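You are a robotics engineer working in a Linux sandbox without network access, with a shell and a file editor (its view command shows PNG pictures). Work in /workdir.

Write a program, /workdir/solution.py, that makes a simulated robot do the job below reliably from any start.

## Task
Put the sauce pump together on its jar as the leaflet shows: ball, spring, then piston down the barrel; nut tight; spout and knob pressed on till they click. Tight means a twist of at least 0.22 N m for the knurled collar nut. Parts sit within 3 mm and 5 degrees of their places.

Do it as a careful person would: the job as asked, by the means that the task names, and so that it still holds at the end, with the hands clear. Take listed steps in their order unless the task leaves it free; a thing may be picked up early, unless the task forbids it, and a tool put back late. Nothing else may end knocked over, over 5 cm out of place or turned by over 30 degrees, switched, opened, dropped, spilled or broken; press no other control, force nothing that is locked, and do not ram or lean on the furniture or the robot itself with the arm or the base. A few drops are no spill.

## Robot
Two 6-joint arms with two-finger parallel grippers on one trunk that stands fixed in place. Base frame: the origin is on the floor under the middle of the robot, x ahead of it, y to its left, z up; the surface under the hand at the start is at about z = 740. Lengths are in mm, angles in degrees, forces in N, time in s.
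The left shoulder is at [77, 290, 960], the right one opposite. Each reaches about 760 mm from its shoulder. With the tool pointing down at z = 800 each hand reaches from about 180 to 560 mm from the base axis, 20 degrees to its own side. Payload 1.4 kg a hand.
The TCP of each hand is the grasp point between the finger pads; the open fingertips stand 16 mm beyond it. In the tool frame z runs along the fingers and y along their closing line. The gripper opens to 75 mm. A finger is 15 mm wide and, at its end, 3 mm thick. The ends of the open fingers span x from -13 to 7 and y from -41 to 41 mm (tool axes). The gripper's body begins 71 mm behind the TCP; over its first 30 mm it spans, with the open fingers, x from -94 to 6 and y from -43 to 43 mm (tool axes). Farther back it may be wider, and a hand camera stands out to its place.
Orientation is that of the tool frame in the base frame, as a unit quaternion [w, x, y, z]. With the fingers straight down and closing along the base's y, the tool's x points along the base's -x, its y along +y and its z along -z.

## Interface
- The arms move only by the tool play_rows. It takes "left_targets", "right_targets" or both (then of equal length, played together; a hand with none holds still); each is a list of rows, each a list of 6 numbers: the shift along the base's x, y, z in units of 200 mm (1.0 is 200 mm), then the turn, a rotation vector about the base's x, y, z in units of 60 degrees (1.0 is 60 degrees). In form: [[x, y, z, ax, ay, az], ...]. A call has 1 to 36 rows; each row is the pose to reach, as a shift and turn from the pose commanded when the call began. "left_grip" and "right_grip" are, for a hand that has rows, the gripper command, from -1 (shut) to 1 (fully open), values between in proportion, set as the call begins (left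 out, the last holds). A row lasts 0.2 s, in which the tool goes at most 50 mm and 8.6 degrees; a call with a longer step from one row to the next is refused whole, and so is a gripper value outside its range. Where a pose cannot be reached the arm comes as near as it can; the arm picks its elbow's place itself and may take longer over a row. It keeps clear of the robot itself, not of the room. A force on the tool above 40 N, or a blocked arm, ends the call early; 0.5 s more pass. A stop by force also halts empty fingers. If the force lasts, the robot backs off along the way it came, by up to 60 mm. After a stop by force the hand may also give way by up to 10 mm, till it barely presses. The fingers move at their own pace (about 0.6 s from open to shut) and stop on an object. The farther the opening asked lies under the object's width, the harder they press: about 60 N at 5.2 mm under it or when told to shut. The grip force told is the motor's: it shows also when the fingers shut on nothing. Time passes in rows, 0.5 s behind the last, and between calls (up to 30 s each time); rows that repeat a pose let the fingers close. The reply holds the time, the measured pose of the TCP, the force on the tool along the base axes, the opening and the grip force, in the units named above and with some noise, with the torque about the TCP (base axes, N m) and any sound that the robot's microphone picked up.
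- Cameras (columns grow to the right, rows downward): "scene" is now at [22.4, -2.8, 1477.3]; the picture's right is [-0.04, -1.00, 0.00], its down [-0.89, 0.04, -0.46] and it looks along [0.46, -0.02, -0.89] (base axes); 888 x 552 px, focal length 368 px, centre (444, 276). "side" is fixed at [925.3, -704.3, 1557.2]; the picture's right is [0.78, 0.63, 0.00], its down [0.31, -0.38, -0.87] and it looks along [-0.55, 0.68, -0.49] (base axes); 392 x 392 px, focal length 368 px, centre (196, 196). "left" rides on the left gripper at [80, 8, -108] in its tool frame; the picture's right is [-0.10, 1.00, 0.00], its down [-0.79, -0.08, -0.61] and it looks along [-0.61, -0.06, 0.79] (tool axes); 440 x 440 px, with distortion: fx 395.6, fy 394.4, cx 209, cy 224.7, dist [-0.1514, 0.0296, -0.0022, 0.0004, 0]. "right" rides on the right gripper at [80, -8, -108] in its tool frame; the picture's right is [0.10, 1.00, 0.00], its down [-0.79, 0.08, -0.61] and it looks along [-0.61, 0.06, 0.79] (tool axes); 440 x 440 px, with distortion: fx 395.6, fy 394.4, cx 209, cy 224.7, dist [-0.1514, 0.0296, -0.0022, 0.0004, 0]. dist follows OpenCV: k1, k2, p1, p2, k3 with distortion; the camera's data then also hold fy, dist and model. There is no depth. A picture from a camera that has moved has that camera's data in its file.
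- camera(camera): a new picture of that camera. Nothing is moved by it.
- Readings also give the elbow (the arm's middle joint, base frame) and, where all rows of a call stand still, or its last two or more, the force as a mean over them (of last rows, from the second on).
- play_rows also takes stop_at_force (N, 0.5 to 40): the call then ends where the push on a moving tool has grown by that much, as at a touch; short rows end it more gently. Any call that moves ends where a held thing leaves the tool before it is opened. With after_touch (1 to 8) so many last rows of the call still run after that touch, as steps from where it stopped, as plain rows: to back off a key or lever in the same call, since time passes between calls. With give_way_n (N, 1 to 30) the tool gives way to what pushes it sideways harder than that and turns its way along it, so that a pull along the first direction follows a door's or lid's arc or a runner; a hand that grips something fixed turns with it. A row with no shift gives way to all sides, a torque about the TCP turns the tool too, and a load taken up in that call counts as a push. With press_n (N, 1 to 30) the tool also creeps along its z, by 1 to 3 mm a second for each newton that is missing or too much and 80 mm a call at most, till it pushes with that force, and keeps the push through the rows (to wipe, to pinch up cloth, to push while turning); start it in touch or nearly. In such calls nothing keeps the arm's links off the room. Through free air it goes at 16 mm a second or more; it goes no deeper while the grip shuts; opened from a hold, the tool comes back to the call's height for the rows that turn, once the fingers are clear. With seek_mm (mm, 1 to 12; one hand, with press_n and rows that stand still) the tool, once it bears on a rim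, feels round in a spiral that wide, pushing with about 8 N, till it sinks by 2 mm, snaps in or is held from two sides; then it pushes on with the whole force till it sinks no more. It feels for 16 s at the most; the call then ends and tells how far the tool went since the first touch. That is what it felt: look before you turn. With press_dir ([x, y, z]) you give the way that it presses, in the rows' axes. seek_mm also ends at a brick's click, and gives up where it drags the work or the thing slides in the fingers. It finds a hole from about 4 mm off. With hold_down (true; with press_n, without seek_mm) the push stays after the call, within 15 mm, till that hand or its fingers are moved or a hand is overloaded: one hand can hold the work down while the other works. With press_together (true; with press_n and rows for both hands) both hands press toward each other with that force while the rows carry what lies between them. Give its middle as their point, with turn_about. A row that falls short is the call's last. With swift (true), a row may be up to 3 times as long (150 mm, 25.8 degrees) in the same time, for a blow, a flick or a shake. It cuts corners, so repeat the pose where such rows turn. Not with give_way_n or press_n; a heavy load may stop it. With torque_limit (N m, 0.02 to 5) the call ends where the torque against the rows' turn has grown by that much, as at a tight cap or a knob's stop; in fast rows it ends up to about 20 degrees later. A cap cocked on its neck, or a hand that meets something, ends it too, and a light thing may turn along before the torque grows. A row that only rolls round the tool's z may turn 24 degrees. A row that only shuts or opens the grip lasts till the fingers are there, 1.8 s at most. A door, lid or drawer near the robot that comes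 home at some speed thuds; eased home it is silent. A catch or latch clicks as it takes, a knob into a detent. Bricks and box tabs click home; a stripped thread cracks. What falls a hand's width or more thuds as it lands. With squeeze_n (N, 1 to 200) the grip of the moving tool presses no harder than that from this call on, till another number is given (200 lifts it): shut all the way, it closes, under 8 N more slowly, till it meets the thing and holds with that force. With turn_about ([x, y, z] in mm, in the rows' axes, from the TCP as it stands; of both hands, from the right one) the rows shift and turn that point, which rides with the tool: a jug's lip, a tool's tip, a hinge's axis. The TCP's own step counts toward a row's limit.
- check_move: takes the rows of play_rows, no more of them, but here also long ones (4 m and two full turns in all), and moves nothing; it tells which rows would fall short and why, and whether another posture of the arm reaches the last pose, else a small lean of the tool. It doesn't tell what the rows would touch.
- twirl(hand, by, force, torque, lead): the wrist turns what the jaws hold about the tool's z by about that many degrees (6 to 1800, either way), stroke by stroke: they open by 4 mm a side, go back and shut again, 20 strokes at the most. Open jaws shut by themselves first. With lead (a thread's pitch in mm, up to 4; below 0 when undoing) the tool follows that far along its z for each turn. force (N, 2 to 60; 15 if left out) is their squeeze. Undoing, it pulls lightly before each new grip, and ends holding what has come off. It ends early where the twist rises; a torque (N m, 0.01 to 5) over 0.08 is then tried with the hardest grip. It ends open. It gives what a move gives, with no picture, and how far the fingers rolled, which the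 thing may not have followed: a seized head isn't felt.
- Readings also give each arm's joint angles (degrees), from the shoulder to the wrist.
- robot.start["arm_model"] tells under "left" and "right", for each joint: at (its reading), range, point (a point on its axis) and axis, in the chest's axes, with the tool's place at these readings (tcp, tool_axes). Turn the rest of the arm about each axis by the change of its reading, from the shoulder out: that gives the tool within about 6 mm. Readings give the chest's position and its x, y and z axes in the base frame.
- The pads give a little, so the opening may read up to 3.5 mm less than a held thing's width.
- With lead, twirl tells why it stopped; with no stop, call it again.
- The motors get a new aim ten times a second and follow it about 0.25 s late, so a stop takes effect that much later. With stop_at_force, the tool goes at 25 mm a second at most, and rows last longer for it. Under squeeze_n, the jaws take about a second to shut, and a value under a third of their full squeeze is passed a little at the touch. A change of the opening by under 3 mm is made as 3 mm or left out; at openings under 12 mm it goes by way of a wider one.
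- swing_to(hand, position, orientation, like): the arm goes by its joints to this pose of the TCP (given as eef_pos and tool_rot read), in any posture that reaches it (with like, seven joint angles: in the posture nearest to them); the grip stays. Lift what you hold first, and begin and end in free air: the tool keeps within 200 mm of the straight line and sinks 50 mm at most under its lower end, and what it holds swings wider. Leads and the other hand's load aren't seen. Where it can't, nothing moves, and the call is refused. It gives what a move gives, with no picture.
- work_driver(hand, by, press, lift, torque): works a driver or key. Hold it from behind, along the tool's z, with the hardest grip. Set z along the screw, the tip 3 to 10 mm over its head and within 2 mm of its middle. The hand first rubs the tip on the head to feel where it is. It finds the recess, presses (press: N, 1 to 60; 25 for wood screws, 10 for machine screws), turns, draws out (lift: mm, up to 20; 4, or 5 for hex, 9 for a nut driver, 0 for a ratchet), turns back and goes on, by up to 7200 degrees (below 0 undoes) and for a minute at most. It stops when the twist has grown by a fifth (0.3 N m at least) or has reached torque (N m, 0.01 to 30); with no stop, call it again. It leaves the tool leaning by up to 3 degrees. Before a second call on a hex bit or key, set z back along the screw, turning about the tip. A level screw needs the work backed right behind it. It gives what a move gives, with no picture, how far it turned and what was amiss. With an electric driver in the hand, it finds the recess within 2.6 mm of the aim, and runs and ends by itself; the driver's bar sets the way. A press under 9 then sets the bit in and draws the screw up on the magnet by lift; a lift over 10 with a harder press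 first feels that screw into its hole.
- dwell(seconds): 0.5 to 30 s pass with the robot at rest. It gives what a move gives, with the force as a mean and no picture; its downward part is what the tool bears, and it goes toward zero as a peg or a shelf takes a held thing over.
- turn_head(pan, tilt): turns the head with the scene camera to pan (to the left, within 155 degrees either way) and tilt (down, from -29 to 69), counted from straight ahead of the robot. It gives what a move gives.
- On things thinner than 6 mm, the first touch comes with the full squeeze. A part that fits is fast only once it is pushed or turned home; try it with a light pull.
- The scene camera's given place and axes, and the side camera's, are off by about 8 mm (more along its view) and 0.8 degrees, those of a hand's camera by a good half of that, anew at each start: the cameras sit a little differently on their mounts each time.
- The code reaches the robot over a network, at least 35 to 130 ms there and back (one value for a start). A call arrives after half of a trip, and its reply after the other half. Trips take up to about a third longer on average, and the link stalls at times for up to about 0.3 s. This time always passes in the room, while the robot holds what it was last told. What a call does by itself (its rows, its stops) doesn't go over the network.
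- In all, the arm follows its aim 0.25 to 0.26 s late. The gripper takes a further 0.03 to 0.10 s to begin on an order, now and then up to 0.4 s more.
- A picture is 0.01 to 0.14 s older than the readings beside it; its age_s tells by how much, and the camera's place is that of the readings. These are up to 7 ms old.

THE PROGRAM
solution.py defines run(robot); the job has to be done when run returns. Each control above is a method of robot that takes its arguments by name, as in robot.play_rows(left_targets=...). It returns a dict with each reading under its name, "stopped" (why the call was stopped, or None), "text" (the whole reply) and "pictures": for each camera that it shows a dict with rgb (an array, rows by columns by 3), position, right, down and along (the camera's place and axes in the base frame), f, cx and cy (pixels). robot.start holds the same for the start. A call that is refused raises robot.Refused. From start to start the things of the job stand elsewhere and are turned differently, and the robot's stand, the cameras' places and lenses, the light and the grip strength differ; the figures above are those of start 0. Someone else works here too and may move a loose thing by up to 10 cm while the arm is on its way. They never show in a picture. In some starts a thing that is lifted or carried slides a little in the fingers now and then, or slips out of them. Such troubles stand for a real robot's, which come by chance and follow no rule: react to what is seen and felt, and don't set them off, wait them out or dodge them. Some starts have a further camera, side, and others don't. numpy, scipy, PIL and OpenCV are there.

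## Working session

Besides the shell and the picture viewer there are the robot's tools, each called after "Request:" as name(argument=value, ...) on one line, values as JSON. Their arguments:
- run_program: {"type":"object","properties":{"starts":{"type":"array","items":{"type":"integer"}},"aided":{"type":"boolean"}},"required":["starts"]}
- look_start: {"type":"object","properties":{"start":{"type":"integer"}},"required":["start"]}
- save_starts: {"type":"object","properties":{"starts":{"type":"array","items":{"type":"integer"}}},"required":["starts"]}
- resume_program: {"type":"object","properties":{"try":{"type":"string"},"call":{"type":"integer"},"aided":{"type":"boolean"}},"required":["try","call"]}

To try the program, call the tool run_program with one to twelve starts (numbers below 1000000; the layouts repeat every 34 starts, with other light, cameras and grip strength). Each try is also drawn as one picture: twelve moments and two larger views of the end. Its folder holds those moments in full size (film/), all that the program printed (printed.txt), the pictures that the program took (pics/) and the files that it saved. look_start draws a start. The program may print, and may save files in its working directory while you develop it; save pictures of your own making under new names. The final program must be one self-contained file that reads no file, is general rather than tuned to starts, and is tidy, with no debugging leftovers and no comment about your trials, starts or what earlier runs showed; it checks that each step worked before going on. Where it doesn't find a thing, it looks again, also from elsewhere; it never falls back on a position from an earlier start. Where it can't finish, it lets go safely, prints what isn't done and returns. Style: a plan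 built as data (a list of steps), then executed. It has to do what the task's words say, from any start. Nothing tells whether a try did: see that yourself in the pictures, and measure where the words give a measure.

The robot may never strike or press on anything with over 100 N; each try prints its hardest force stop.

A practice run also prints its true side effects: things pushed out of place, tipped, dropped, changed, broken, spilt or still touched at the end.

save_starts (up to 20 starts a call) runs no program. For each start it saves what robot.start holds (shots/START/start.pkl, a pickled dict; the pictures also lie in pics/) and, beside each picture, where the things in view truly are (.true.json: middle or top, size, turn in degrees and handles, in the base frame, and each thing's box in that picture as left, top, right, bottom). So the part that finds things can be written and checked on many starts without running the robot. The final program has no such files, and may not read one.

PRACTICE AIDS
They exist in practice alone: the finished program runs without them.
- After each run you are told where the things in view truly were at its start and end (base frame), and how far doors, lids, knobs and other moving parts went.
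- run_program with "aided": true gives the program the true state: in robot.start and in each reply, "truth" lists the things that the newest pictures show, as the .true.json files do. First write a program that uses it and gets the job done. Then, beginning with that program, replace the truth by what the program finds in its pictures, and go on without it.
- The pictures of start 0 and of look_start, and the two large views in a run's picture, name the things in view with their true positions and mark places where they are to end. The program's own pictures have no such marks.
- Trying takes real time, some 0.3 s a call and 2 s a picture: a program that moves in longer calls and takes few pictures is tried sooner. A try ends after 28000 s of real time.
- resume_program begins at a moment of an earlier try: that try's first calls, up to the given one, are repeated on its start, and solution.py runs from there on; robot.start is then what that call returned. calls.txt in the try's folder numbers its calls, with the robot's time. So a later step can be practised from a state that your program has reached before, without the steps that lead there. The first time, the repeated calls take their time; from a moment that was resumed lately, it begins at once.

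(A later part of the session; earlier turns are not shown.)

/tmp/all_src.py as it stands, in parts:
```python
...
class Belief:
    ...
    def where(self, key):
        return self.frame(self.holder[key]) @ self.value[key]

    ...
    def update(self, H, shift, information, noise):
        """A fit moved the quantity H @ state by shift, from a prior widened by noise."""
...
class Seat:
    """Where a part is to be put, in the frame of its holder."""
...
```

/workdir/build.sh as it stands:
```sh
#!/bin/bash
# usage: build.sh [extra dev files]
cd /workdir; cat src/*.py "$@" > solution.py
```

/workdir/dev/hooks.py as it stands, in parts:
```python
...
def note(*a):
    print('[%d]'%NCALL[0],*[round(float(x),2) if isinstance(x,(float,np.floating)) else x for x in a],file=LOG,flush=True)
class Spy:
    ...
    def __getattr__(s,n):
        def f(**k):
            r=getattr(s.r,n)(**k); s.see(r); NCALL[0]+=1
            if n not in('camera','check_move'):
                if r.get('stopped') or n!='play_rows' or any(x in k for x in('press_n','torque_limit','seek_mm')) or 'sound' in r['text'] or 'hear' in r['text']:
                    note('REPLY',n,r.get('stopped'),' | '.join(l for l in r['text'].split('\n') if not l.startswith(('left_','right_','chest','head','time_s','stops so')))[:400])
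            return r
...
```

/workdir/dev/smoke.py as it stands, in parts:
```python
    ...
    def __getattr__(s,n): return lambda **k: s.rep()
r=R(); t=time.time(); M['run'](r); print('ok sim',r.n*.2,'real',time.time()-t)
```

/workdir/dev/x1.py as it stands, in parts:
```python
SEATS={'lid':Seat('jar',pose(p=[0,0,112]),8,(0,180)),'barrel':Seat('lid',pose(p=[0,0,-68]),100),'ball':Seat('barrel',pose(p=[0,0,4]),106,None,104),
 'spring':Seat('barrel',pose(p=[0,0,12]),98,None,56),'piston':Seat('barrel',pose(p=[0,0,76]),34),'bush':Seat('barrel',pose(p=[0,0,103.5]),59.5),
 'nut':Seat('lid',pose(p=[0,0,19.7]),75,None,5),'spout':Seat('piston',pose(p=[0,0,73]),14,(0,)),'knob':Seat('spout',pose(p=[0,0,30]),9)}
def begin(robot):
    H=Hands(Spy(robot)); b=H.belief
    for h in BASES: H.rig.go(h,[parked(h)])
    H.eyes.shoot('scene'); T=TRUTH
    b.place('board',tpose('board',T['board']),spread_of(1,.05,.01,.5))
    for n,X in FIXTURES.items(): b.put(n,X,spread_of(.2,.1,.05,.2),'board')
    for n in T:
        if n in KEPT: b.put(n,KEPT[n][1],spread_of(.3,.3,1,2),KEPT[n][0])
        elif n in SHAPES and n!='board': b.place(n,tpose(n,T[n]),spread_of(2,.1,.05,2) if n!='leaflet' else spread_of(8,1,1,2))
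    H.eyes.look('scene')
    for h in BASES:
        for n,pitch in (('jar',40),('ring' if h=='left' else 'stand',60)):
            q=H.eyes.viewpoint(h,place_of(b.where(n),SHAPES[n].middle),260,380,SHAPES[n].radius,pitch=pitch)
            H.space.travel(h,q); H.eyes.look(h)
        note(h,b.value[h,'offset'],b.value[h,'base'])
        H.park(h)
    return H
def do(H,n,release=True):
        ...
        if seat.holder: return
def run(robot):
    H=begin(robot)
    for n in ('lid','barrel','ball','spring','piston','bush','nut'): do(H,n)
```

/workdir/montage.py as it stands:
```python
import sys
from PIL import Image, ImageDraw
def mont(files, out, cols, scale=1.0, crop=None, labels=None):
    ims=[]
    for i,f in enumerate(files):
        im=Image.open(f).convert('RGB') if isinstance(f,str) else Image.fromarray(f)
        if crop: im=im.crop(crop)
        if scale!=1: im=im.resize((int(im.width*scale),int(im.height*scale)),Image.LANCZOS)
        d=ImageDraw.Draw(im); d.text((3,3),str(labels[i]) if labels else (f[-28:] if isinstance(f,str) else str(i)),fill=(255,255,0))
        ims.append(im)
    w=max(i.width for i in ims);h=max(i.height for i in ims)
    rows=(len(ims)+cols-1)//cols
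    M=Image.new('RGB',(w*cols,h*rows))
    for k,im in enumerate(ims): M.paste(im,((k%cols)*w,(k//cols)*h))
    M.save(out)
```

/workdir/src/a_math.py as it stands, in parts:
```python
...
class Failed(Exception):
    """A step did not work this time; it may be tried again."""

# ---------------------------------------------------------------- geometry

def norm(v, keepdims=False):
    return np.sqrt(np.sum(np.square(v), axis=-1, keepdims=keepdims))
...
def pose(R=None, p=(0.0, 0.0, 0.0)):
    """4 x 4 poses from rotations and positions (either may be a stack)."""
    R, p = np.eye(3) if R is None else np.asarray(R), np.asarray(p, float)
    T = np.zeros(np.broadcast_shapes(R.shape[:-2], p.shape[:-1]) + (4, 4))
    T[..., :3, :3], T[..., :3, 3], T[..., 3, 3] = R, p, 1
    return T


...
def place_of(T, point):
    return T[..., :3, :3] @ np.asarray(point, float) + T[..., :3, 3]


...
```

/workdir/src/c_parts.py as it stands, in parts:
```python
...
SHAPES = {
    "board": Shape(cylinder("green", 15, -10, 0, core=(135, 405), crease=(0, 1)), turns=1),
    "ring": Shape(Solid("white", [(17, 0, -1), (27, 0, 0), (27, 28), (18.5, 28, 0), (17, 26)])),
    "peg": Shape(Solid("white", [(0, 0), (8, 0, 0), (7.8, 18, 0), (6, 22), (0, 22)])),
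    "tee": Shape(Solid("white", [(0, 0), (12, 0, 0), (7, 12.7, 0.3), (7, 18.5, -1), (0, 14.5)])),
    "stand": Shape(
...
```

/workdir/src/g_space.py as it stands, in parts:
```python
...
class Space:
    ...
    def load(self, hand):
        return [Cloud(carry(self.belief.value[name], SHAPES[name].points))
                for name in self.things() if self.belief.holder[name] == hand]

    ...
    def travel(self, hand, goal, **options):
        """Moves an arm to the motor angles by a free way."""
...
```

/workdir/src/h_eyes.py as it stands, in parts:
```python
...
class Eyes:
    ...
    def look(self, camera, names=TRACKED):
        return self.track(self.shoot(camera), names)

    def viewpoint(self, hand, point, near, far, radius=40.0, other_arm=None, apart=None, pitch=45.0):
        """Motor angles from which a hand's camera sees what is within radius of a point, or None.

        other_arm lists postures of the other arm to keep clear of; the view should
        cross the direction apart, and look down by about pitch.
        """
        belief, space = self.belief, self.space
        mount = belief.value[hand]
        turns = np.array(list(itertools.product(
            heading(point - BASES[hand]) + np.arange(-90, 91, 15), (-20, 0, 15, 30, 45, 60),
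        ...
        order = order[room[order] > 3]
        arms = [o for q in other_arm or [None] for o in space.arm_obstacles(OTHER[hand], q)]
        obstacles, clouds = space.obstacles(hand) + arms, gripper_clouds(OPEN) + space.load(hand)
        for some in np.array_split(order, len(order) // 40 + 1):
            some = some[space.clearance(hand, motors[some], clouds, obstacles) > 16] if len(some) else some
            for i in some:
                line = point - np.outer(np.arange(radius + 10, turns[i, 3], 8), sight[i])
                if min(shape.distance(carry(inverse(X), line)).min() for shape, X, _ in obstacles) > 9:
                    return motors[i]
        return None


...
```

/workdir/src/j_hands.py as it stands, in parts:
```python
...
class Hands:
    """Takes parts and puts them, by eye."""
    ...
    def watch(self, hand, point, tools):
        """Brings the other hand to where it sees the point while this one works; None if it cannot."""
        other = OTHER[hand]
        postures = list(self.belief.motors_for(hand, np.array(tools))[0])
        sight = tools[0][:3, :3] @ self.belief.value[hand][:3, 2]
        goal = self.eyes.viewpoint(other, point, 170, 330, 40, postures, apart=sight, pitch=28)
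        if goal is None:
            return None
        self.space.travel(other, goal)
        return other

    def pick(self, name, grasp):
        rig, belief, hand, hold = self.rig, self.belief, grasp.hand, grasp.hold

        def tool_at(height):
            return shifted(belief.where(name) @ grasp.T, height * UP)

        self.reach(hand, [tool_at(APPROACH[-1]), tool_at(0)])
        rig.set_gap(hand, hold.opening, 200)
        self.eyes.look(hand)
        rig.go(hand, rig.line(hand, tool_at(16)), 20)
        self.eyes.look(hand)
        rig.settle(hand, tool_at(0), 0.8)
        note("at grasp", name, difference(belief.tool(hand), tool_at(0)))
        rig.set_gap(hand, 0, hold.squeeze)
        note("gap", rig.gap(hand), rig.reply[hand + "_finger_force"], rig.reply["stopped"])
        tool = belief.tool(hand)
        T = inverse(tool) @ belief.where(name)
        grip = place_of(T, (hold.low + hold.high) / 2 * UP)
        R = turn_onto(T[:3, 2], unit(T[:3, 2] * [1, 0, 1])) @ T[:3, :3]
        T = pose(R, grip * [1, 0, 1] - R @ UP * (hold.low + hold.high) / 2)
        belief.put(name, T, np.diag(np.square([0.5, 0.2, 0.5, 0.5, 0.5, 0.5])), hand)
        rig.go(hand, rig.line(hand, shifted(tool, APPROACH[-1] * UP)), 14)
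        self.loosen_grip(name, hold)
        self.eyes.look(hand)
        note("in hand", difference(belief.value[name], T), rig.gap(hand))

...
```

```bash
cd /workdir; sed -i "s/^r=R(); t=time.time()/M['Eyes'].match=lambda *a,**k: None\nr=R(); t=time.time()/" dev/smoke.py
```

```text
(no output)
```

Request:
run_program(starts=[2,17], aided=true)

```text
start 2: the program crashed; ended at 450 s after 265 calls; force stops 0; side effects: pump nut is still touched; picture: runs/013_start2/film.png
truly, at the start (base frame, mm): sauce pump jar middle [298.0, 121.0, 810.0], turned -17.0 degrees; pump lid middle [478.0, 456.0, 766.0], turned -99.0 degrees; pump barrel middle [220.0, 304.0, 805.0], turned -90.0 degrees; steel valve ball middle [278.0, 283.0, 772.0], turned -87.0 degrees; pump spring middle [328.0, 328.0, 782.0], turned -166.0 degrees; pump piston middle [373.0, -1.0, 793.0], turned 114.0 degrees; yellow guide bush middle [475.0, 149.0, 762.0], turned 178.0 degrees; knurled collar nut middle [257.0, -120.0, 765.0], turned 65.0 degrees; pump spout middle [431.0, -195.0, 779.0], turned -67.0 degrees; brown pump knob middle [335.0, -111.0, 760.0], turned -151.0 degrees; green pump board middle [365.0, 127.0, 759.0], turned -87.0 degrees; sauce pump leaflet middle [718.0, 399.0, 873.0], turned -77.0 degrees
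truly, at the end (base frame, mm): sauce pump jar middle [298.0, 121.0, 810.0], turned -17.0 degrees; pump lid middle [297.0, 121.0, 878.0], turned 163.0 degrees; pump barrel middle [297.0, 121.0, 849.0], turned -158.0 degrees; pump spring middle [298.0, 121.0, 850.0], turned 145.0 degrees; pump piston middle [297.0, 121.0, 925.0], turned 127.0 degrees; yellow guide bush middle [296.0, 121.0, 910.0], turned 180.0 degrees; knurled collar nut middle [297.0, 120.0, 984.0], turned 92.0 degrees; pump spout middle [431.0, -195.0, 779.0], turned -67.0 degrees; brown pump knob middle [335.0, -111.0, 760.0], turned -151.0 degrees; green pump board middle [365.0, 127.0, 759.0], turned -87.0 degrees
Traceback (most recent call last):
  File "solution.py", line 1854, in run
    for n in ('lid','barrel','ball','spring','piston','bush','nut'): do(H,n)
                                                                     ~~^^^^^
  File "solution.py", line 1846, in do
    H.pick(n,g); cams,tool_at=H.insert(n,g,seat)
                              ~~~~~~~~^^^^^^^^^^
  File "solution.py", line 1731, in insert
    cameras = [hand, self.watch(hand, mouth + 8 * UP, [tool_at(seat.mouth + 14), tool_at(drop)])]
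                     ~~~~~~~~~~^^^^^^^^^^^^^^^^^^^^^^^^^^^^^^^^^^^^^^^^^^^^^^^^^^^^^^^^^^^^^^^^^
  File "solution.py", line 1679, in watch
    self.space.travel(other, goal)
    ~~~~~~~~~~~~~~~~~^^^^^^^^^^^^^
  File "solution.py", line 1297, in travel
    raise Failed(f"no free way for the {hand} arm")
<run_path>.Failed: no free way for the right arm

start 17: the program ran to its end; ended at 566 s after 314 calls; force stops 0; side effects: none; picture: runs/013_start17/film.png
truly, at the start (base frame, mm): sauce pump jar middle [397.0, 14.0, 810.0], turned 35.0 degrees; pump lid middle [553.0, 293.0, 766.0], turned 120.0 degrees; pump barrel middle [357.0, 275.0, 805.0], turned -7.0 degrees; steel valve ball middle [365.0, 160.0, 772.0], turned -90.0 degrees; pump spring middle [591.0, 92.0, 782.0], turned 167.0 degrees; pump piston middle [579.0, -170.0, 793.0], turned -88.0 degrees; yellow guide bush middle [436.0, -128.0, 762.0], turned -35.0 degrees; knurled collar nut middle [326.0, -337.0, 765.0], turned 168.0 degrees; pump spout middle [496.0, -324.0, 779.0], turned -70.0 degrees; brown pump knob middle [297.0, -235.0, 760.0], turned -149.0 degrees; green pump board middle [445.0, 0.0, 759.0], turned -90.0 degrees
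truly, at the end (base frame, mm): sauce pump jar middle [397.0, 14.0, 810.0], turned 35.0 degrees; pump lid middle [397.0, 15.0, 878.0], turned 35.0 degrees; pump barrel middle [396.0, 15.0, 849.0], turned -49.0 degrees; pump spring middle [397.0, 16.0, 850.0], turned 150.0 degrees; pump piston middle [397.0, 15.0, 925.0], turned -57.0 degrees; yellow guide bush middle [397.0, 15.0, 910.0], turned -13.0 degrees; knurled collar nut middle [397.0, 15.0, 907.0], turned -152.0 degrees; pump spout middle [496.0, -324.0, 779.0], turned -70.0 degrees; brown pump knob middle [297.0, -235.0, 760.0], turned -149.0 degrees; green pump board middle [445.0, 0.0, 759.0], turned -90.0 degrees
```

```bash
cd /workdir; cat runs/013_start2/log.txt | cut -c1-230
```

```text
[4] pic 1 scene jar 0.93/0.7/2 lid 0.87/0.9/0 board 0.93/0.9/10 nut 0.92/0.7/1 ring 0.91/0.8/1 barrel 0.86/0.5/3 bush 0.86/1.0/1 spout 0.85/1.0/2 piston 0.84/0.6/0 knob 0.91/0.0/0 tee 0.84/0.9/2 peg 0.84/1.0/2 spring 0.90/1.0/0 le
[7] pic 2 left jar 0.91/0.7/3
[10] pic 3 left board 0.83/0.5/3 ring 0.89/0.6/8 bush 0.82/0.9/1 tee 0.78/0.7/0 spring 0.89/0.8/0 ball 0.73/0.5/2
[10] left [-0.1  0.   0.1 -0.9  2.3 -2.6] [-2.8 -3.  -0.4 -0.1 -1.1 -0.7]
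[16] pic 4 right jar 0.90/0.7/2 board 0.88/0.6/0 piston 0.91/0.6/1
[19] pic 5 right board 0.88/0.6/1 spout 0.85/0.9/2 knob 0.90/0.1/2
[19] right [ 0.1 -0.   0.3  3.7 -1.  -1.1] [15.7 -0.8 -3.8  0.3 -1.   0.3]
[21] == lid left 0.43 lean 0.0 w 42.6 to jar
[25] pic 6 left lid 0.85/0.9/2
[27] pic 7 left lid 0.83/0.9/1
[29] at grasp lid [-0.  -0.1 -1.   0.1  0.1 -0. ]
[30] gap 42.9 57.3 None
[32] pic 8 left lid 0.85/0.9/0
[32] in hand [ 0.1  0.  -0.2  0.1  0.6  0.3] 42.9
[36] pic 9 left lid 0.86/0.8/0 board 0.81/0.3/1
[36] miss [-1.1  2.8  8.4  0.5  0.9  0.2] [  -1.8   -0.5   21.4   -0.2    0.1 -179.9]
[42] pic 10 left lid 0.85/0.8/0 board 0.82/0.3/0
[42] miss [-0.4  0.9  0.5  0.1  0.3 -0. ] [ -0.1   0.7  13.5  -0.4  -0.6 180. ]
[46] pic 11 left lid 0.85/0.8/0 board 0.82/0.3/1
[46] miss [-0.2  0.7 -0.6  0.1  0.3 -0.1] [ -0.    0.9  12.4  -0.4  -0.6 179.9]
[51] before entry [   0.3    0.7   13.3   -0.4   -0.6 -179.9] drop 0.0
[52] entry [  -0.4   -0.6    1.2    0.4    1.3 -179.9] [-0.7  0.5 -0.4]
[55] pic 12 left lid 0.88/0.9/0 board 0.79/0.3/0 piston 0.58/0.1/2
[55] TRUTH lid [297.0, 121.0, 878.0] [862.0, 894.0] yaw 163.0 tilt 0 belief [296.9 120.4 878.6] 862.61 163.19 0.2
[55] TRUTH jar [298.0, 121.0, 810.0] [750.0, 870.0] yaw -17.0 tilt 0 belief [296.9 120.7 810. ] 749.98 -16.77 0.02
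[55] == barrel left 1.42 lean 10.0 w 42 to lid
[59] pic 13 left board 0.90/0.8/2 ring 0.86/0.6/0 barrel 0.88/0.4/1 tee 0.83/0.8/1 peg 0.74/1.0/1 spring 0.84/1.0/2 ball 0.79/0.7/5
[61] pic 14 left board 0.88/0.7/1 ring 0.84/0.5/0 barrel 0.89/0.4/0 tee 0.85/0.8/0 spring 0.85/1.0/0 ball 0.74/0.7/3
[62] at grasp barrel [-0.2 -0.1 -0.6  0.  -0.1 -0. ]
[63] gap 40.7 40.7 None
[65] pic 15 left board 0.91/0.7/0 ring 0.89/0.8/0 barrel 0.87/0.4/0 tee 0.84/0.8/0 ball 0.82/0.7/4
[65] in hand [ 0.5 -0.4 -0.1  0.2  0.1 -0.1] 40.7
[74] pic 16 left lid 0.87/0.8/2 board 0.86/0.6/0 nut 0.87/0.7/0 barrel 0.87/0.7/0 bush 0.83/1.0/3 spout 0.89/0.7/13 piston 0.66/0.4/1 knob 0.87/0.1/2
[75] pic 17 right lid 0.80/0.9/3 board 0.92/0.7/3 barrel 0.82/0.5/4 bush 0.82/1.0/0 tee 0.76/0.8/1 peg 0.87/0.8/1 ball 0.84/0.5/17 leaflet 0.93/0.9/2
[75] miss [-0.1  1.3 10.   0.8  0.6  0.4] [   0.9   -0.3  115.    -0.3    0.2 -143.6]
[81] pic 18 left lid 0.88/0.9/2 board 0.89/0.7/0 nut 0.88/0.7/2 barrel 0.87/0.7/1 bush 0.83/1.0/3 spout 0.89/0.7/1 piston 0.71/0.3/3 knob 0.90/0.2/0
[82] pic 19 right lid 0.81/0.9/2 board 0.92/0.7/2 barrel 0.81/0.4/3 bush 0.82/1.0/0 tee 0.76/0.8/1 peg 0.86/0.8/0 ball 0.83/0.6/17 leaflet 0.94/0.9/2
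[82] miss [-0.3  0.5  0.2  0.5  0.2  0.1] [   0.    -0.4  105.2   -0.1    0.6 -143.9]
[88] pic 20 left lid 0.88/0.9/2 board 0.89/0.7/1 nut 0.86/0.7/0 barrel 0.87/0.7/1 bush 0.84/1.0/0 spout 0.88/0.7/1 piston 0.66/0.3/2 knob 0.88/0.1/0
[89] pic 21 right lid 0.81/0.9/1 board 0.92/0.7/2 barrel 0.82/0.5/2 bush 0.83/1.0/0 tee 0.79/0.9/0 peg 0.87/0.8/0 ball 0.81/0.6/24 leaflet 0.93/0.9/2
[89] miss [-0.2  0.6 -0.2  0.3  0.2 -0.3] [   0.1   -0.5  104.8    0.1    0.7 -144.3]
[91] before entry [  -0.3   -1.   105.1    0.1    0.7 -144.1] drop 1.5
[92] entry [   0.7    0.7   92.9   -0.6   -1.4 -144.1] [-1.8  2.  -0.9]
[93] down [   0.9   -0.9    0.5   -0.     0.3 -144.1] [-0.7 -0.5 -0.2]
[96] pic 22 left lid 0.82/0.9/3 board 0.88/0.6/1 barrel 0.80/0.5/1 bush 0.83/0.9/3 knob 0.90/0.2/1
[97] pic 23 right lid 0.84/0.9/1 board 0.92/0.7/2 barrel 0.78/0.5/0 bush 0.84/1.0/0 tee 0.82/0.8/1 peg 0.86/0.9/0 ball 0.82/0.5/19 leaflet 0.93/0.8/1
[97] TRUTH barrel [297.0, 121.0, 849.0] [794.0, 904.0] yaw -161.0 tilt 0 belief [296.9 120.9 849.3] 794.45 19.06 0.32
[97] TRUTH jar [298.0, 121.0, 810.0] [750.0, 870.0] yaw -17.0 tilt 0 belief [296.6 120.8 810. ] 749.99 -16.76 0.03
[97] == ball left 0.25 lean 0.0 w 15 to barrel
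[103] pic 24 left tee 0.81/0.9/0 peg 0.86/0.8/1 spring 0.82/0.9/2 ball 0.84/0.6/10
[105] pic 25 left tee 0.75/0.9/1 peg 0.86/0.8/1 spring 0.60/0.7/1 ball 0.84/0.6/9
[106] at grasp ball [ 0.  -0.5 -0.3 -0.2  0.3 -0.2]
[107] gap 14.1 7.0 None
[109] pic 26 left tee 0.88/1.0/1 peg 0.87/0.8/3 spring 0.89/1.0/2 ball 0.70/0.7/10
[109] in hand [ 0.5 -0.  -1.6  0.1  0.1  0.6] 14.1
[116] pic 27 left lid 0.90/0.9/1 board 0.85/0.5/0 barrel 0.83/0.5/0 bush 0.82/1.0/1 knob 0.89/0.2/0 ball 0.71/1.0/7
[117] pic 28 right lid 0.74/0.9/1 board 0.89/0.7/0 barrel 0.83/0.8/1 tee 0.77/0.9/1 peg 0.87/0.9/0 spring 0.87/1.0/1 ball 0.76/0.6/5 leaflet 0.91/0.8/1
[117] miss [ 0.5  1.8 11.8  0.8  1.8 -1. ] [ -0.8   1.6 122.9   0.5   0.9  47. ]
[120] pic 29 left lid 0.89/0.9/4 board 0.83/0.5/0 barrel 0.85/0.6/1 bush 0.82/1.0/1 knob 0.90/0.2/0 ball 0.73/1.0/8
[121] pic 30 right lid 0.73/0.9/1 board 0.89/0.7/0 barrel 0.83/0.6/1 tee 0.74/0.8/0 peg 0.87/0.9/0 spring 0.89/1.0/1 !ball 0.67/1.0/32 leaflet 0.93/0.7/1
[121] miss [-0.4  0.3  1.1  0.3  1.2 -1.4] [  0.3   0.2 112.1  -0.1   0.4  46.6]
[121] before entry [  0.3   0.2 112.1  -0.1   0.4  46.6] drop 105.5
[122] entry [ -1.   -0.5 105.3   0.8   1.   46.6] [-1.   0.5 -0.4]
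[123] REPLY play_rows None left joints allow a turn about the tool's z of: [70.0, -110.0] | heard: thud
[125] pic 31 left lid 0.90/0.9/1 board 0.85/0.6/0 barrel 0.83/0.6/3 bush 0.82/1.0/2 knob 0.90/0.2/1
[126] pic 32 right lid 0.72/0.9/1 board 0.89/0.7/0 barrel 0.83/0.8/2 tee 0.74/0.8/1 peg 0.87/0.9/1 spring 0.83/1.0/0 leaflet 0.91/0.7/1
[126] TRUTH ball [297.0, 120.0, 805.0] [793.0, 816.0] yaw -102.0 tilt 61 belief [297.6 121.  805.7] 798.23 65.65 0.46
[126] TRUTH jar [298.0, 121.0, 810.0] [750.0, 870.0] yaw -17.0 tilt 0 belief [296.7 120.7 810. ] 749.99 -16.77 0.02
[126] == spring left 0.14 lean 10.0 w 23 to barrel
[130] pic 33 left board 0.84/0.7/0 ring 0.83/0.6/1 spring 0.90/1.0/2
[132] pic 34 left ring 0.86/0.5/0 peg 0.82/0.4/1 spring 0.89/1.0/2
[135] at grasp spring [ 0.5  0.4  0.5  0.1  0.  -0.1]
[136] gap 22.0 16.5 None
[138] pic 35 left board 0.84/0.7/0 ring 0.91/0.6/0 spring 0.86/0.9/1
[138] in hand [-0.9 -0.1  0.4  0.1 -1.1  0. ] 22.0
[148] pic 36 left lid 0.87/0.9/1 board 0.89/0.7/0 nut 0.86/0.6/0 barrel 0.82/0.7/1 bush 0.83/1.0/1 spout 0.90/0.7/2 piston 0.68/0.3/1 knob 0.90/0.2/0 !spring 0.37/0.9/1
[149] pic 37 right lid 0.79/1.0/4 board 0.91/0.7/2 barrel 0.78/0.7/1 bush 0.81/1.0/7 tee 0.80/1.0/1 peg 0.86/0.8/0 !spring 0.28/0.9/10 leaflet 0.93/0.9/1
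[149] miss [0.2 0.3 8.8 0.9 1.  0.1] [  0.5   0.8 111.8   0.3   0.1  24.1]
[154] pic 38 left lid 0.87/0.9/2 board 0.89/0.7/0 nut 0.85/0.5/0 barrel 0.82/0.8/2 bush 0.84/1.0/1 spout 0.90/0.8/1 knob 0.89/0.2/0 !spring 0.36/0.9/8
[155] pic 39 right lid 0.80/0.9/2 board 0.90/0.7/2 barrel 0.79/0.7/2 bush 0.82/1.0/2 tee 0.80/0.9/1 peg 0.87/0.9/1 !spring 0.22/0.9/8 leaflet 0.93/0.8/0
[155] miss [0.1 0.4 0.1 0.2 0.1 0.1] [  0.3   0.7 103.2  -0.6  -0.5  24.1]
[155] before entry [  0.3   0.7 103.2  -0.6  -0.5  24.1] drop 56.0
[156] entry [-1.2  0.3 91.8  1.2  0.6 24.2] [0.5 0.6 0.7]
[157] down [ 0.   0.5 55.3  0.2  0.1 24.1] [ 1.  -1.1  0. ]
[160] pic 40 left lid 0.87/0.9/3 board 0.88/0.6/0 barrel 0.82/0.6/4 bush 0.81/1.0/3 knob 0.89/0.2/0
[161] pic 41 right jar 0.69/0.2/6 lid 0.81/0.9/5 board 0.90/0.7/1 barrel 0.85/0.6/4 bush 0.83/1.0/1 tee 0.82/1.0/0 peg 0.87/0.8/1
[161] TRUTH spring [298.0, 121.0, 850.0] [818.0, 882.0] yaw 145.0 tilt 0 belief [297.2 120.9 838.4] 806.29 42.92 0.38
[161] TRUTH jar [298.0, 121.0, 810.0] [750.0, 870.0] yaw -17.0 tilt 0 belief [297.1 120.5 810. ] 749.99 -16.88 0.03
[161] == piston left 0.13 lean 10.0 w 12 to barrel
[168] pic 42 left board 0.86/0.7/0 piston 0.90/0.7/2 knob 0.90/0.2/1
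[170] pic 43 left board 0.82/0.7/0 piston 0.88/0.6/2 knob 0.91/0.2/0
[175] at grasp piston [-0.2  0.3 -0.5  0.1  0.1 -0.3]
[176] gap 10.6 42.1 None
[178] pic 44 left board 0.85/0.7/0 piston 0.88/0.7/1 knob 0.90/0.2/2
[178] in hand [ 0.  -0.3 -0.9  0.5 -0.2 -0.1] 10.6
[186] pic 45 left lid 0.89/0.9/0 board 0.89/0.7/0 nut 0.87/0.8/0 barrel 0.88/0.8/3 bush 0.83/1.0/1 spout 0.85/0.8/2 piston 0.89/0.7/1 knob 0.89/0.2/0
[187] pic 46 right jar 0.69/0.2/2 lid 0.80/0.9/5 board 0.90/0.7/2 barrel 0.83/0.8/2 bush 0.83/1.0/1 piston 0.82/0.6/7 tee 0.81/1.0/0 peg 0.86/0.8/0 leaflet 0.94/0.9/1
[187] miss [-1.7 -1.6  6.5  1.3  1.5 -0.6] [ 1.6 -1.7 45.5  0.9  0.4 83.4]
[192] pic 47 left lid 0.88/0.9/1 board 0.89/0.7/0 nut 0.88/0.7/1 barrel 0.86/0.9/1 bush 0.83/1.0/1 spout 0.80/0.9/0 piston 0.90/0.6/1 knob 0.89/0.2/1
[193] pic 48 right lid 0.79/0.9/1 board 0.90/0.7/1 barrel 0.81/0.7/1 bush 0.83/1.0/2 piston 0.81/0.7/1 tee 0.82/1.0/0 peg 0.86/0.8/0 leaflet 0.94/0.9/1
[193] miss [ 0.5  0.4 -0.4  0.4  0.2 -0. ] [ 0.4  1.  38.7 -0.4 -0.6 84. ]
[199] pic 49 left lid 0.88/0.9/0 board 0.89/0.7/0 nut 0.87/0.7/0 barrel 0.84/0.8/1 bush 0.84/1.0/1 spout 0.80/0.9/0 piston 0.90/0.7/1 knob 0.88/0.2/0
[200] pic 50 right lid 0.80/0.9/2 board 0.90/0.7/1 barrel 0.83/0.7/1 bush 0.81/1.0/0 piston 0.84/0.7/1 tee 0.80/1.0/0 peg 0.86/0.8/0 leaflet 0.94/0.9/1
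[200] miss [-0.1 -0.  -0.2  0.2  0.1  0. ] [ 0.7  0.3 38.8 -0.6 -0.5 84. ]
[200] before entry [ 0.7  0.3 38.8 -0.6 -0.5 84. ] drop 0.0
[201] entry [-1.  -0.4 25.7  1.5  0.8 84.1] [-1.7  1.5 -0.7]
[202] down [-0.5 -0.3 11.8 -0.5 -0.5 84. ] [ 0.1 -0.6 10.4]
[205] pic 51 left lid 0.86/0.9/1 board 0.89/0.7/0 nut 0.87/0.6/0 barrel 0.85/0.7/6 bush 0.84/1.0/2 spout 0.89/0.7/1 piston 0.81/0.8/16 knob 0.89/0.2/0
[206] pic 52 right lid 0.80/0.9/0 board 0.91/0.7/1 barrel 0.79/0.7/4 bush 0.82/1.0/1 piston 0.80/0.7/10 tee 0.81/1.0/0 peg 0.87/0.9/0 leaflet 0.93/0.8/0
[206] TRUTH piston [296.0, 121.0, 925.0] [882.0, 969.0] yaw 127.0 tilt 0 belief [296.3 120.8 926.1] 882.59 102.44 0.16
[206] TRUTH jar [298.0, 121.0, 810.0] [750.0, 870.0] yaw -17.0 tilt 0 belief [297.2 120.3 810. ] 749.99 -16.88 0.05
[206] == bush left 1.52 lean 10.0 w 21 to barrel
[211] pic 53 left board 0.82/0.4/0 bush 0.82/1.0/3
[213] pic 54 left board 0.81/0.4/0 bush 0.85/1.0/3
[214] at grasp bush [-0.2  0.6 -0.6  0.1  0.2 -0.1]
[215] gap 19.8 34.2 None
[217] pic 55 left board 0.79/0.4/0 bush 0.87/1.0/1
[217] in hand [-0.1  0.2 -0.3 -0.5  0.6  0. ] 19.8
[227] pic 56 left lid 0.85/0.9/3 board 0.89/0.7/0 nut 0.84/0.8/0 barrel 0.82/0.8/4 bush 0.88/0.9/0 spout 0.83/0.8/3 piston 0.73/0.6/1 knob 0.89/0.2/0
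[228] pic 57 right lid 0.84/0.9/4 board 0.81/0.3/0 barrel 0.82/0.8/5 bush 0.79/0.7/8 piston 0.79/0.7/12 leaflet 0.94/0.9/1
[228] miss [ 0.6  0.2  8.   0.4  0.9 -0.4] [-0.1  0.6 72.5 -0.2  0.1 71.6]
[232] pic 58 left lid 0.83/0.9/4 board 0.90/0.7/2 nut 0.85/0.7/4 barrel 0.82/0.8/1 bush 0.89/0.9/1 spout 0.80/0.8/1 piston 0.73/0.7/1 knob 0.90/0.2/0
[233] pic 59 right lid 0.83/0.9/2 board 0.82/0.3/0 barrel 0.80/0.8/2 bush 0.72/0.7/4 piston 0.76/0.8/7 leaflet 0.93/0.9/1
[233] miss [-0.   0.7 -0.4  0.3  0.4 -0.2] [-0.8  0.1 64.2 -0.4 -0.3 71.8]
[236] pic 60 left lid 0.85/0.9/3 board 0.89/0.7/1 nut 0.86/0.8/1 barrel 0.85/0.7/4 bush 0.89/0.9/1 spout 0.80/0.8/0 piston 0.71/0.7/1 knob 0.89/0.2/0
[237] pic 61 right lid 0.83/0.9/2 board 0.82/0.3/0 barrel 0.82/0.8/2 bush 0.76/0.7/3 piston 0.78/0.8/9 leaflet 0.94/0.9/1
[237] miss [ 0.2 -0.5  0.1  0.1  0.2 -0.4] [ 0.4 -0.1 64.6 -0.6 -0.4 71.6]
[238] before entry [-0.1  0.2 64.2 -0.7 -0.4 71.9] drop 0.0
[239] entry [-0.1  0.3 50.4  1.5  0.9 71.9] [-1.5  0.7  0. ]
[240] down [-0.3  0.1  0.6  0.3  0.1 71.9] [ 1.9 -1.6  3.4]
[243] pic 62 left lid 0.86/0.9/5 board 0.88/0.6/1 barrel 0.79/0.8/6 bush 0.89/1.0/1 piston 0.88/0.8/11 knob 0.89/0.2/1
[244] pic 63 right lid 0.82/0.9/2 board 0.84/0.3/0 barrel 0.73/0.2/3 bush 0.80/0.9/0
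[244] TRUTH bush [296.0, 121.0, 910.0] [898.0, 922.0] yaw 180.0 tilt 0 belief [296.3 120.6 910.2] 898.03 90.59 0.27
[244] TRUTH jar [298.0, 121.0, 810.0] [750.0, 870.0] yaw -17.0 tilt 0 belief [297.3 120.3 810. ] 750.0 -16.87 0.04
[244] == nut left 0.67 lean 20.0 w 55.8 to lid
[252] pic 64 left nut 0.90/0.9/1 knob 0.89/0.2/1
[254] pic 65 left nut 0.89/0.9/0 knob 0.89/0.3/1
[256] at grasp nut [-0.2  0.3 -0.2  0.3  0.1 -0.1]
[257] gap 54.7 37.1 None
[259] pic 66 left nut 0.87/0.9/0 knob 0.90/0.3/3
[259] in hand [ 0.5 -0.1 -0.7  0.2  0.5  0. ] 54.7
```

```bash
cd /workdir
grep -v "pic \|miss" runs/013_start17/log.txt | tail -12 | cut -c1-200; python3 -c "
from montage import mont
import glob
f=lambda n:glob.glob('runs/013_start2/o%03d*'%n)[0]
mont([f(n) for n in (9,17,28,36,37,57)],'v/a.png',3,0.6)"
```

```text
[274] down [ 0.1  0.7  0.3 -0.   0.  60.3] [1.4 1.6 2.8]
[278] TRUTH bush [397.0, 16.0, 910.0] [898.0, 922.0] yaw -14.0 tilt 0 belief [396.8  15.1 910. ] 897.84 107.42 0.08
[278] TRUTH jar [397.0, 14.0, 810.0] [750.0, 870.0] yaw 35.0 tilt 0 belief [396.9  14.2 810. ] 750.0 35.31 0.05
[278] == nut right 0.68 lean 20.0 w 55.8 to lid
[288] at grasp nut [-0.1 -0.  -0.2 -0.1 -0.1  0. ]
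[289] gap 53.8 39.5 None
[291] in hand [-0.1 -0.2  0.1  0.1 -0.   0. ] 53.8
[309] before entry [-0.1 -0.3 80.   0.  -0.5 95.9] drop 5.0
[310] entry [ 0.4 -1.3 66.5 -0.3  1.2 95.8] [-2.7 -1.5 -1.6]
[311] down [ 0.2  0.3  9.9 -0.1  0.2 95.9] [3.  3.4 5. ]
[314] TRUTH nut [397.0, 15.0, 907.0] [892.0, 923.0] yaw -152.0 tilt 0 belief [397.2  14.6 906.8] 891.33 130.9 0.27
[314] TRUTH jar [397.0, 14.0, 810.0] [750.0, 870.0] yaw 35.0 tilt 0 belief [396.8  14.2 810. ] 749.98 35.29 0.04
```

View /workdir/v/a.png

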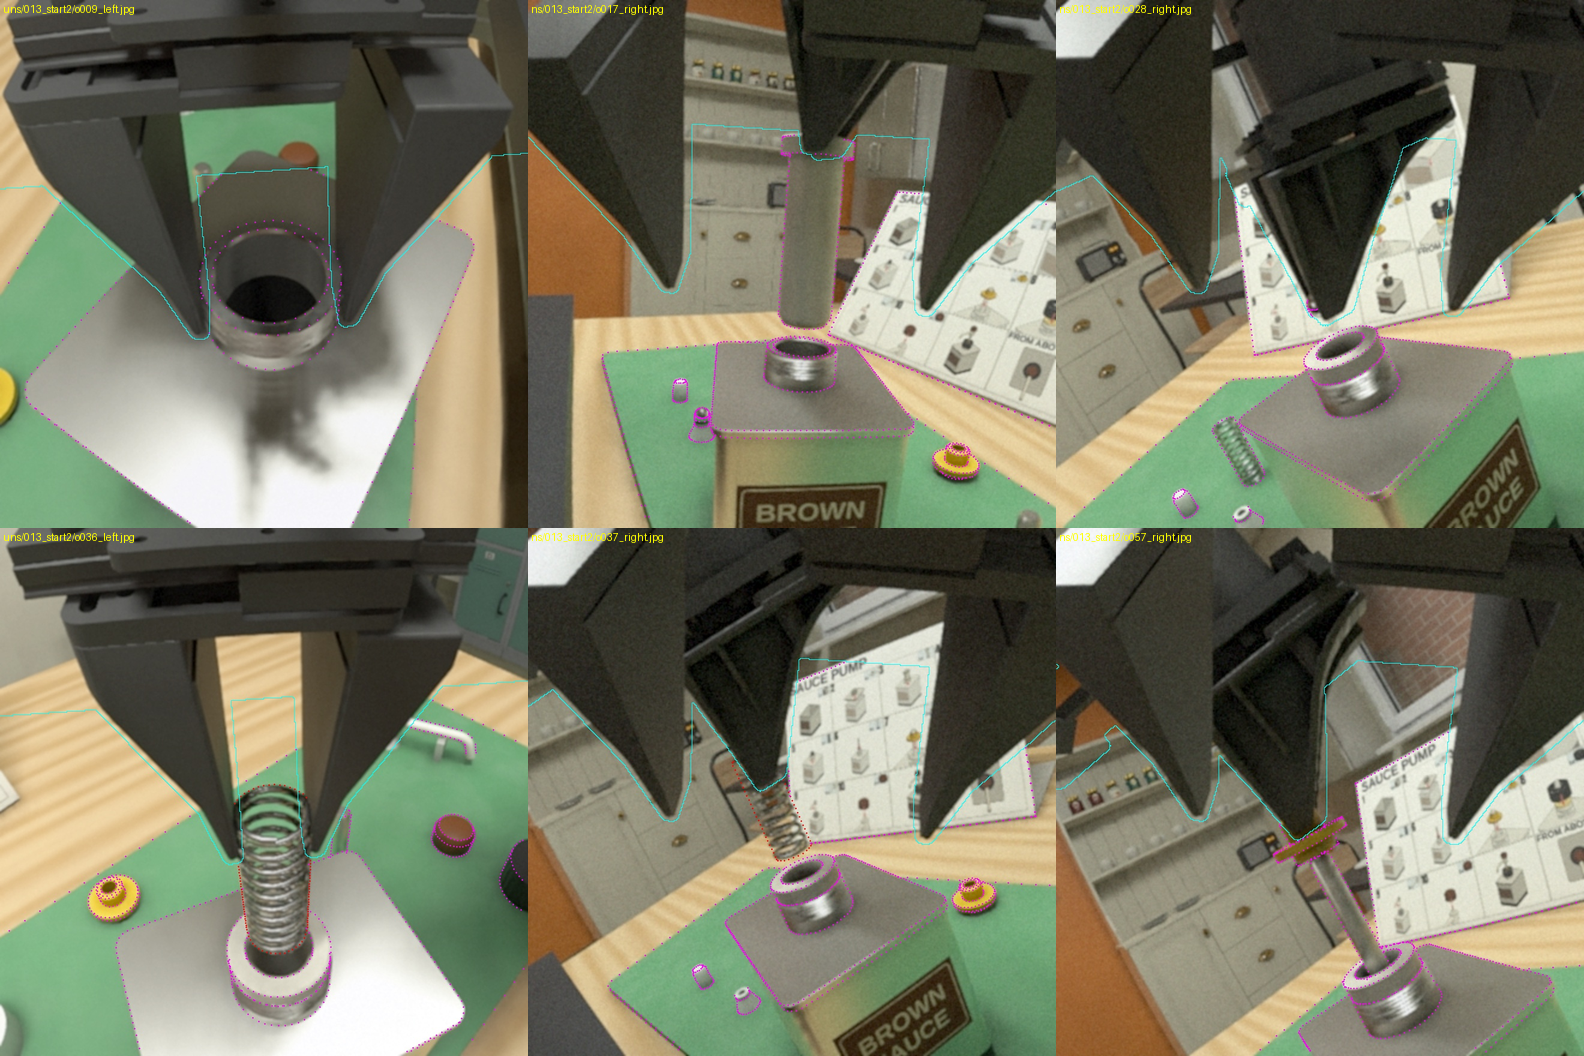

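```bash
cd /workdir; python3 - <<'E'
s=open('dev/hooks.py').read()
s=s.replace("            if n not in('camera','check_move'):","            if n=='check_move' and 'fall short' in r['text']: note('CHECK',r['text'][:260].replace('\\n',' '))\n            if n not in('camera','check_move'):")
s=s.replace("'stops so far')))","'stops so far','left joints','right joints')))").replace("'stops so')))","'stops so','left joints','right joints')))")
s+='''
def checkpoint(H,tag,**more):
    pickle.dump((H.belief.__dict__,H.rig.aim,H.rig.reply,H.eyes.gains,H.eyes.finger_fits,more),open('cp_%d.pkl'%NCALL[0],'wb')); note('CHECKPOINT',tag)
def restore(robot):
    f=open('/workdir/dev/resume.txt').read().strip(); NCALL[0]=int(f.split('cp_')[1][:-4])
    real=robot.start; spy=Spy(robot); spy.start=pickle.load(open('/workdir/shots/%d/start.pkl'%(int(f.split('start')[1].split('/')[0])%34),'rb'))
    H=Hands(spy); d,aim,reply,gains,ff,more=pickle.load(open(f,'rb'))
    H.belief.__dict__.update(d); H.rig.aim=aim; H.rig.reply=reply; H.eyes.gains=gains; H.eyes.finger_fits=ff
    return H,more
'''
open('dev/hooks.py','w').write(s)
s=open('src/h_eyes.py').read()
s=s.replace("def viewpoint(","def viewpoints(").replace("Motor angles from which a hand's camera sees what is within radius of a point, or None.","Motor angles, best first, from which a hand's camera sees what is round a point.")
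s=s.replace("                    return motors[i]\n        return None\n","                    yield motors[i]\n")
open('src/h_eyes.py','w').write(s)
s=open('src/j_hands.py').read()
a=s.index("        goal = self.eyes.viewpoint("); b=s.index("    def pick(")
s=s[:a]+'''        goals = self.eyes.viewpoints(other, point, 170, 330, 40, postures, apart=sight, pitch=32)
        return other if self.go_to_any(other, goals) else None

    def go_to_any(self, hand, goals):
        for goal in itertools.islice(goals, 0, 16, 4):
            try:
                self.space.travel(hand, goal)
                return True
            except NoWay:
                continue
        return False

'''+s[b:]
open('src/j_hands.py','w').write(s)
s=open('src/a_math.py').read()
s=s.replace('''

# ---------------------------------------------------------------- geometry''','''

class NoWay(Failed):
    """An arm cannot get there as things stand; nothing has moved."""


# ---------------------------------------------------------------- geometry''')
open('src/a_math.py','w').write(s)
s=open('src/g_space.py').read()
s=s.replace('raise Failed(f"no free way','raise NoWay(f"no free way')
open('src/g_space.py','w').write(s)
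s=open('dev/x1.py').read()
s=s.replace("""            q=H.eyes.viewpoint(h,place_of(b.where(n),SHAPES[n].middle),260,380,SHAPES[n].radius,pitch=pitch)
            H.space.travel(h,q); H.eyes.look(h)""","""            H.go_to_any(h,H.eyes.viewpoints(h,place_of(b.where(n),SHAPES[n].middle),260,380,SHAPES[n].radius,pitch=pitch)); H.eyes.look(h)""")
s=s.replace("'ball':Seat('barrel',pose(p=[0,0,4]),106,None,104)","'ball':Seat('barrel',pose(p=[0,0,3.5]),106.5,None,104)").replace("pose(p=[0,0,12]),98,None,56)","pose(p=[0,0,24]),86,None,44)").replace("pose(p=[0,0,76]),34)","pose(p=[0,0,88]),22)").replace("pose(p=[0,0,103.5]),59.5)","pose(p=[0,0,103.8]),71)").replace("pose(p=[0,0,19.7]),75,None,5)","pose(p=[0,0,29.5]),77.5)")
s=s[:s.index("def run(")]
open('dev/x1.py','w').write(s)
E
cat > dev/e1.py <<'E'
def run(robot):
    H=begin(robot)
    for n in ('lid','barrel','ball','spring','piston','bush','nut'): do(H,n); checkpoint(H,n)
E
./build.sh dev/hooks.py dev/x1.py dev/e1.py; python3 dev/smoke.py 2
```

```text
ok sim 267.90000000000003 real 22.878231287002563
```

Request:
run_program(starts=[2,12], aided=true)

```text
start 2: the program ran to its end; ended at 477 s after 274 calls; force stops 0; side effects: none; picture: runs/014_start2/film.png
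truly, at the start (base frame, mm): sauce pump jar middle [298.0, 121.0, 810.0], turned -17.0 degrees; pump lid middle [478.0, 456.0, 766.0], turned -99.0 degrees; pump barrel middle [220.0, 304.0, 805.0], turned -90.0 degrees; steel valve ball middle [278.0, 283.0, 772.0], turned -87.0 degrees; pump spring middle [328.0, 328.0, 782.0], turned -166.0 degrees; pump piston middle [373.0, -1.0, 793.0], turned 114.0 degrees; yellow guide bush middle [475.0, 149.0, 762.0], turned 178.0 degrees; knurled collar nut middle [257.0, -120.0, 765.0], turned 65.0 degrees; pump spout middle [431.0, -195.0, 779.0], turned -67.0 degrees; brown pump knob middle [335.0, -111.0, 760.0], turned -151.0 degrees; green pump board middle [365.0, 127.0, 759.0], turned -87.0 degrees; sauce pump leaflet middle [718.0, 399.0, 873.0], turned -77.0 degrees
truly, at the end (base frame, mm): sauce pump jar middle [298.0, 121.0, 810.0], turned -17.0 degrees; pump lid middle [297.0, 120.0, 878.0], turned 163.0 degrees; pump barrel middle [296.0, 120.0, 849.0], turned -166.0 degrees; pump spring middle [296.0, 121.0, 850.0], turned 144.0 degrees; pump piston middle [296.0, 120.0, 925.0], turned 128.0 degrees; yellow guide bush middle [296.0, 120.0, 910.0], turned -179.0 degrees; knurled collar nut middle [297.0, 120.0, 907.0], turned 93.0 degrees; pump spout middle [431.0, -195.0, 779.0], turned -67.0 degrees; brown pump knob middle [335.0, -111.0, 760.0], turned -151.0 degrees; green pump board middle [365.0, 127.0, 759.0], turned -87.0 degrees

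start 12: the program crashed; ended at 219 s after 128 calls; force stops 0; side effects: pump barrel is still touched; picture: runs/014_start12/film.png
truly, at the start (base frame, mm): sauce pump jar middle [405.0, -50.0, 810.0], turned -121.0 degrees; pump lid middle [543.0, 369.0, 766.0], turned -173.0 degrees; pump barrel middle [522.0, 146.0, 805.0], turned -113.0 degrees; steel valve ball middle [415.0, 160.0, 772.0], turned -90.0 degrees; pump spring middle [440.0, 337.0, 782.0], turned -112.0 degrees; pump piston middle [635.0, -224.0, 793.0], turned 106.0 degrees; yellow guide bush middle [636.0, -52.0, 762.0], turned 68.0 degrees; knurled collar nut middle [395.0, -261.0, 765.0], turned 163.0 degrees; pump spout middle [546.0, -324.0, 779.0], turned -70.0 degrees; brown pump knob middle [555.0, -233.0, 760.0], turned 60.0 degrees; green pump board middle [495.0, 0.0, 759.0], turned -90.0 degrees
truly, at the end (base frame, mm): sauce pump jar middle [405.0, -50.0, 810.0], turned -121.0 degrees; pump lid middle [405.0, -50.0, 878.0], turned 59.0 degrees; pump barrel middle [405.0, -51.0, 849.0], turned -131.0 degrees; steel valve ball middle [405.0, -51.0, 805.0], turned -105.0 degrees; pump spring middle [440.0, 337.0, 782.0], turned -112.0 degrees; pump piston middle [635.0, -224.0, 793.0], turned 106.0 degrees; yellow guide bush middle [636.0, -52.0, 762.0], turned 68.0 degrees; knurled collar nut middle [395.0, -261.0, 765.0], turned 163.0 degrees; pump spout middle [546.0, -324.0, 779.0], turned -70.0 degrees; brown pump knob middle [555.0, -233.0, 760.0], turned 60.0 degrees; green pump board middle [495.0, 0.0, 759.0], turned -90.0 degrees
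Traceback (most recent call last):
  File "solution.py", line 1872, in run
    for n in ('lid','barrel','ball','spring','piston','bush','nut'): do(H,n); checkpoint(H,n)
                                                                     ~~^^^^^
  File "solution.py", line 1866, in do
    H.release(n,g,seat)
    ~~~~~~~~~^^^^^^^^^^
  File "solution.py", line 1778, in release
    rig.go(hand, rig.line(hand, shifted(tool, max(seat.mouth - X[2, 3], 20) * UP * 0 + 22 * UP)), 14)
                 ~~~~~~~~^^^^^^^^^^^^^^^^^^^^^^^^^^^^^^^^^^^^^^^^^^^^^^^^^^^^^^^^^^^^^^^^^^^^^^^
  File "solution.py", line 1161, in line
    raise Failed(f"the {hand} arm does not reach")
<run_path>.Failed: the left arm does not reach
```

```bash
cd /workdir; for r in runs/014*; do grep "CHECK\|REPLY\|==\|TRUTH [^j]" $r/log.txt | cut -c1-250 | grep -v "CHECKPOINT [lbsp]"; done
```

```text
[22] == lid left 1.03 lean 20.0 w 42.6 to jar
[55] TRUTH lid [405.0, -50.0, 878.0] [862.0, 894.0] yaw 59.0 tilt 0 belief [405.5 -50.1 879.1] 863.1 58.6 0.2
[55] == barrel left 2.11 lean 28.0 w 42 to lid
[100] TRUTH barrel [405.0, -51.0, 849.0] [794.0, 904.0] yaw -131.0 tilt 0 belief [405.4 -50.7 849.6] 794.73 70.76 0.19
[100] == ball left 1.05 lean 20.0 w 15 to barrel
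[128] REPLY play_rows None heard: thud
[21] == lid left 0.43 lean 0.0 w 42.6 to jar
[58] TRUTH lid [297.0, 121.0, 878.0] [862.0, 894.0] yaw 163.0 tilt 0 belief [297.3 120.7 878.5] 862.53 163.18 0.32
[58] == barrel left 1.43 lean 10.0 w 42 to lid
[101] TRUTH barrel [297.0, 121.0, 849.0] [794.0, 904.0] yaw -161.0 tilt 0 belief [296.6 121.4 849.4] 794.51 19.16 0.31
[101] == ball left 0.25 lean 0.0 w 15 to barrel
[145] TRUTH ball [297.0, 120.0, 805.0] [796.0, 814.0] yaw -105.0 tilt 13 belief [297.  122.  805.3] 797.85 66.96 0.67
[145] == spring left 0.14 lean 10.0 w 23 to barrel
[187] TRUTH spring [296.0, 121.0, 850.0] [818.0, 882.0] yaw 143.0 tilt 0 belief [296.3 120.9 850.5] 818.37 43.65 0.44
[187] == piston left 0.13 lean 10.0 w 12 to barrel
[223] TRUTH piston [296.0, 120.0, 925.0] [882.0, 969.0] yaw 128.0 tilt 0 belief [296.2 119.9 925.7] 882.22 103.84 0.31
[223] == bush left 1.55 lean 10.0 w 21 to barrel
[245] TRUTH bush [296.0, 120.0, 910.0] [898.0, 922.0] yaw -179.0 tilt 0 belief [296.1 120.1 910.1] 897.97 92.02 0.14
[245] == nut left 0.4 lean 20.0 w 55.8 to lid
[263] CHECK right hand would fall short: row 27, 28, 29, 30, 31, 32 (row 27: joint 4 at its end (1 is at the shoulder); short by 14.0 mm and 183.0 degrees; another posture of the arm reaches the last pose)
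[264] CHECK right hand would fall short: row 27, 28, 29, 30, 31, 32 (row 27: joint 4 at its end (1 is at the shoulder); short by 14.0 mm and 183.0 degrees; another posture of the arm reaches the last pose)
[265] CHECK right hand would fall short: row 27, 28, 29, 30, 31, 32 (row 27: joint 4 at its end (1 is at the shoulder); short by 14.0 mm and 183.0 degrees; another posture of the arm reaches the last pose)
[274] TRUTH nut [297.0, 120.0, 907.0] [892.0, 923.0] yaw 93.0 tilt 0 belief [296.8 120.4 907.5] 892.01 115.49 0.24
[274] CHECKPOINT nut
```

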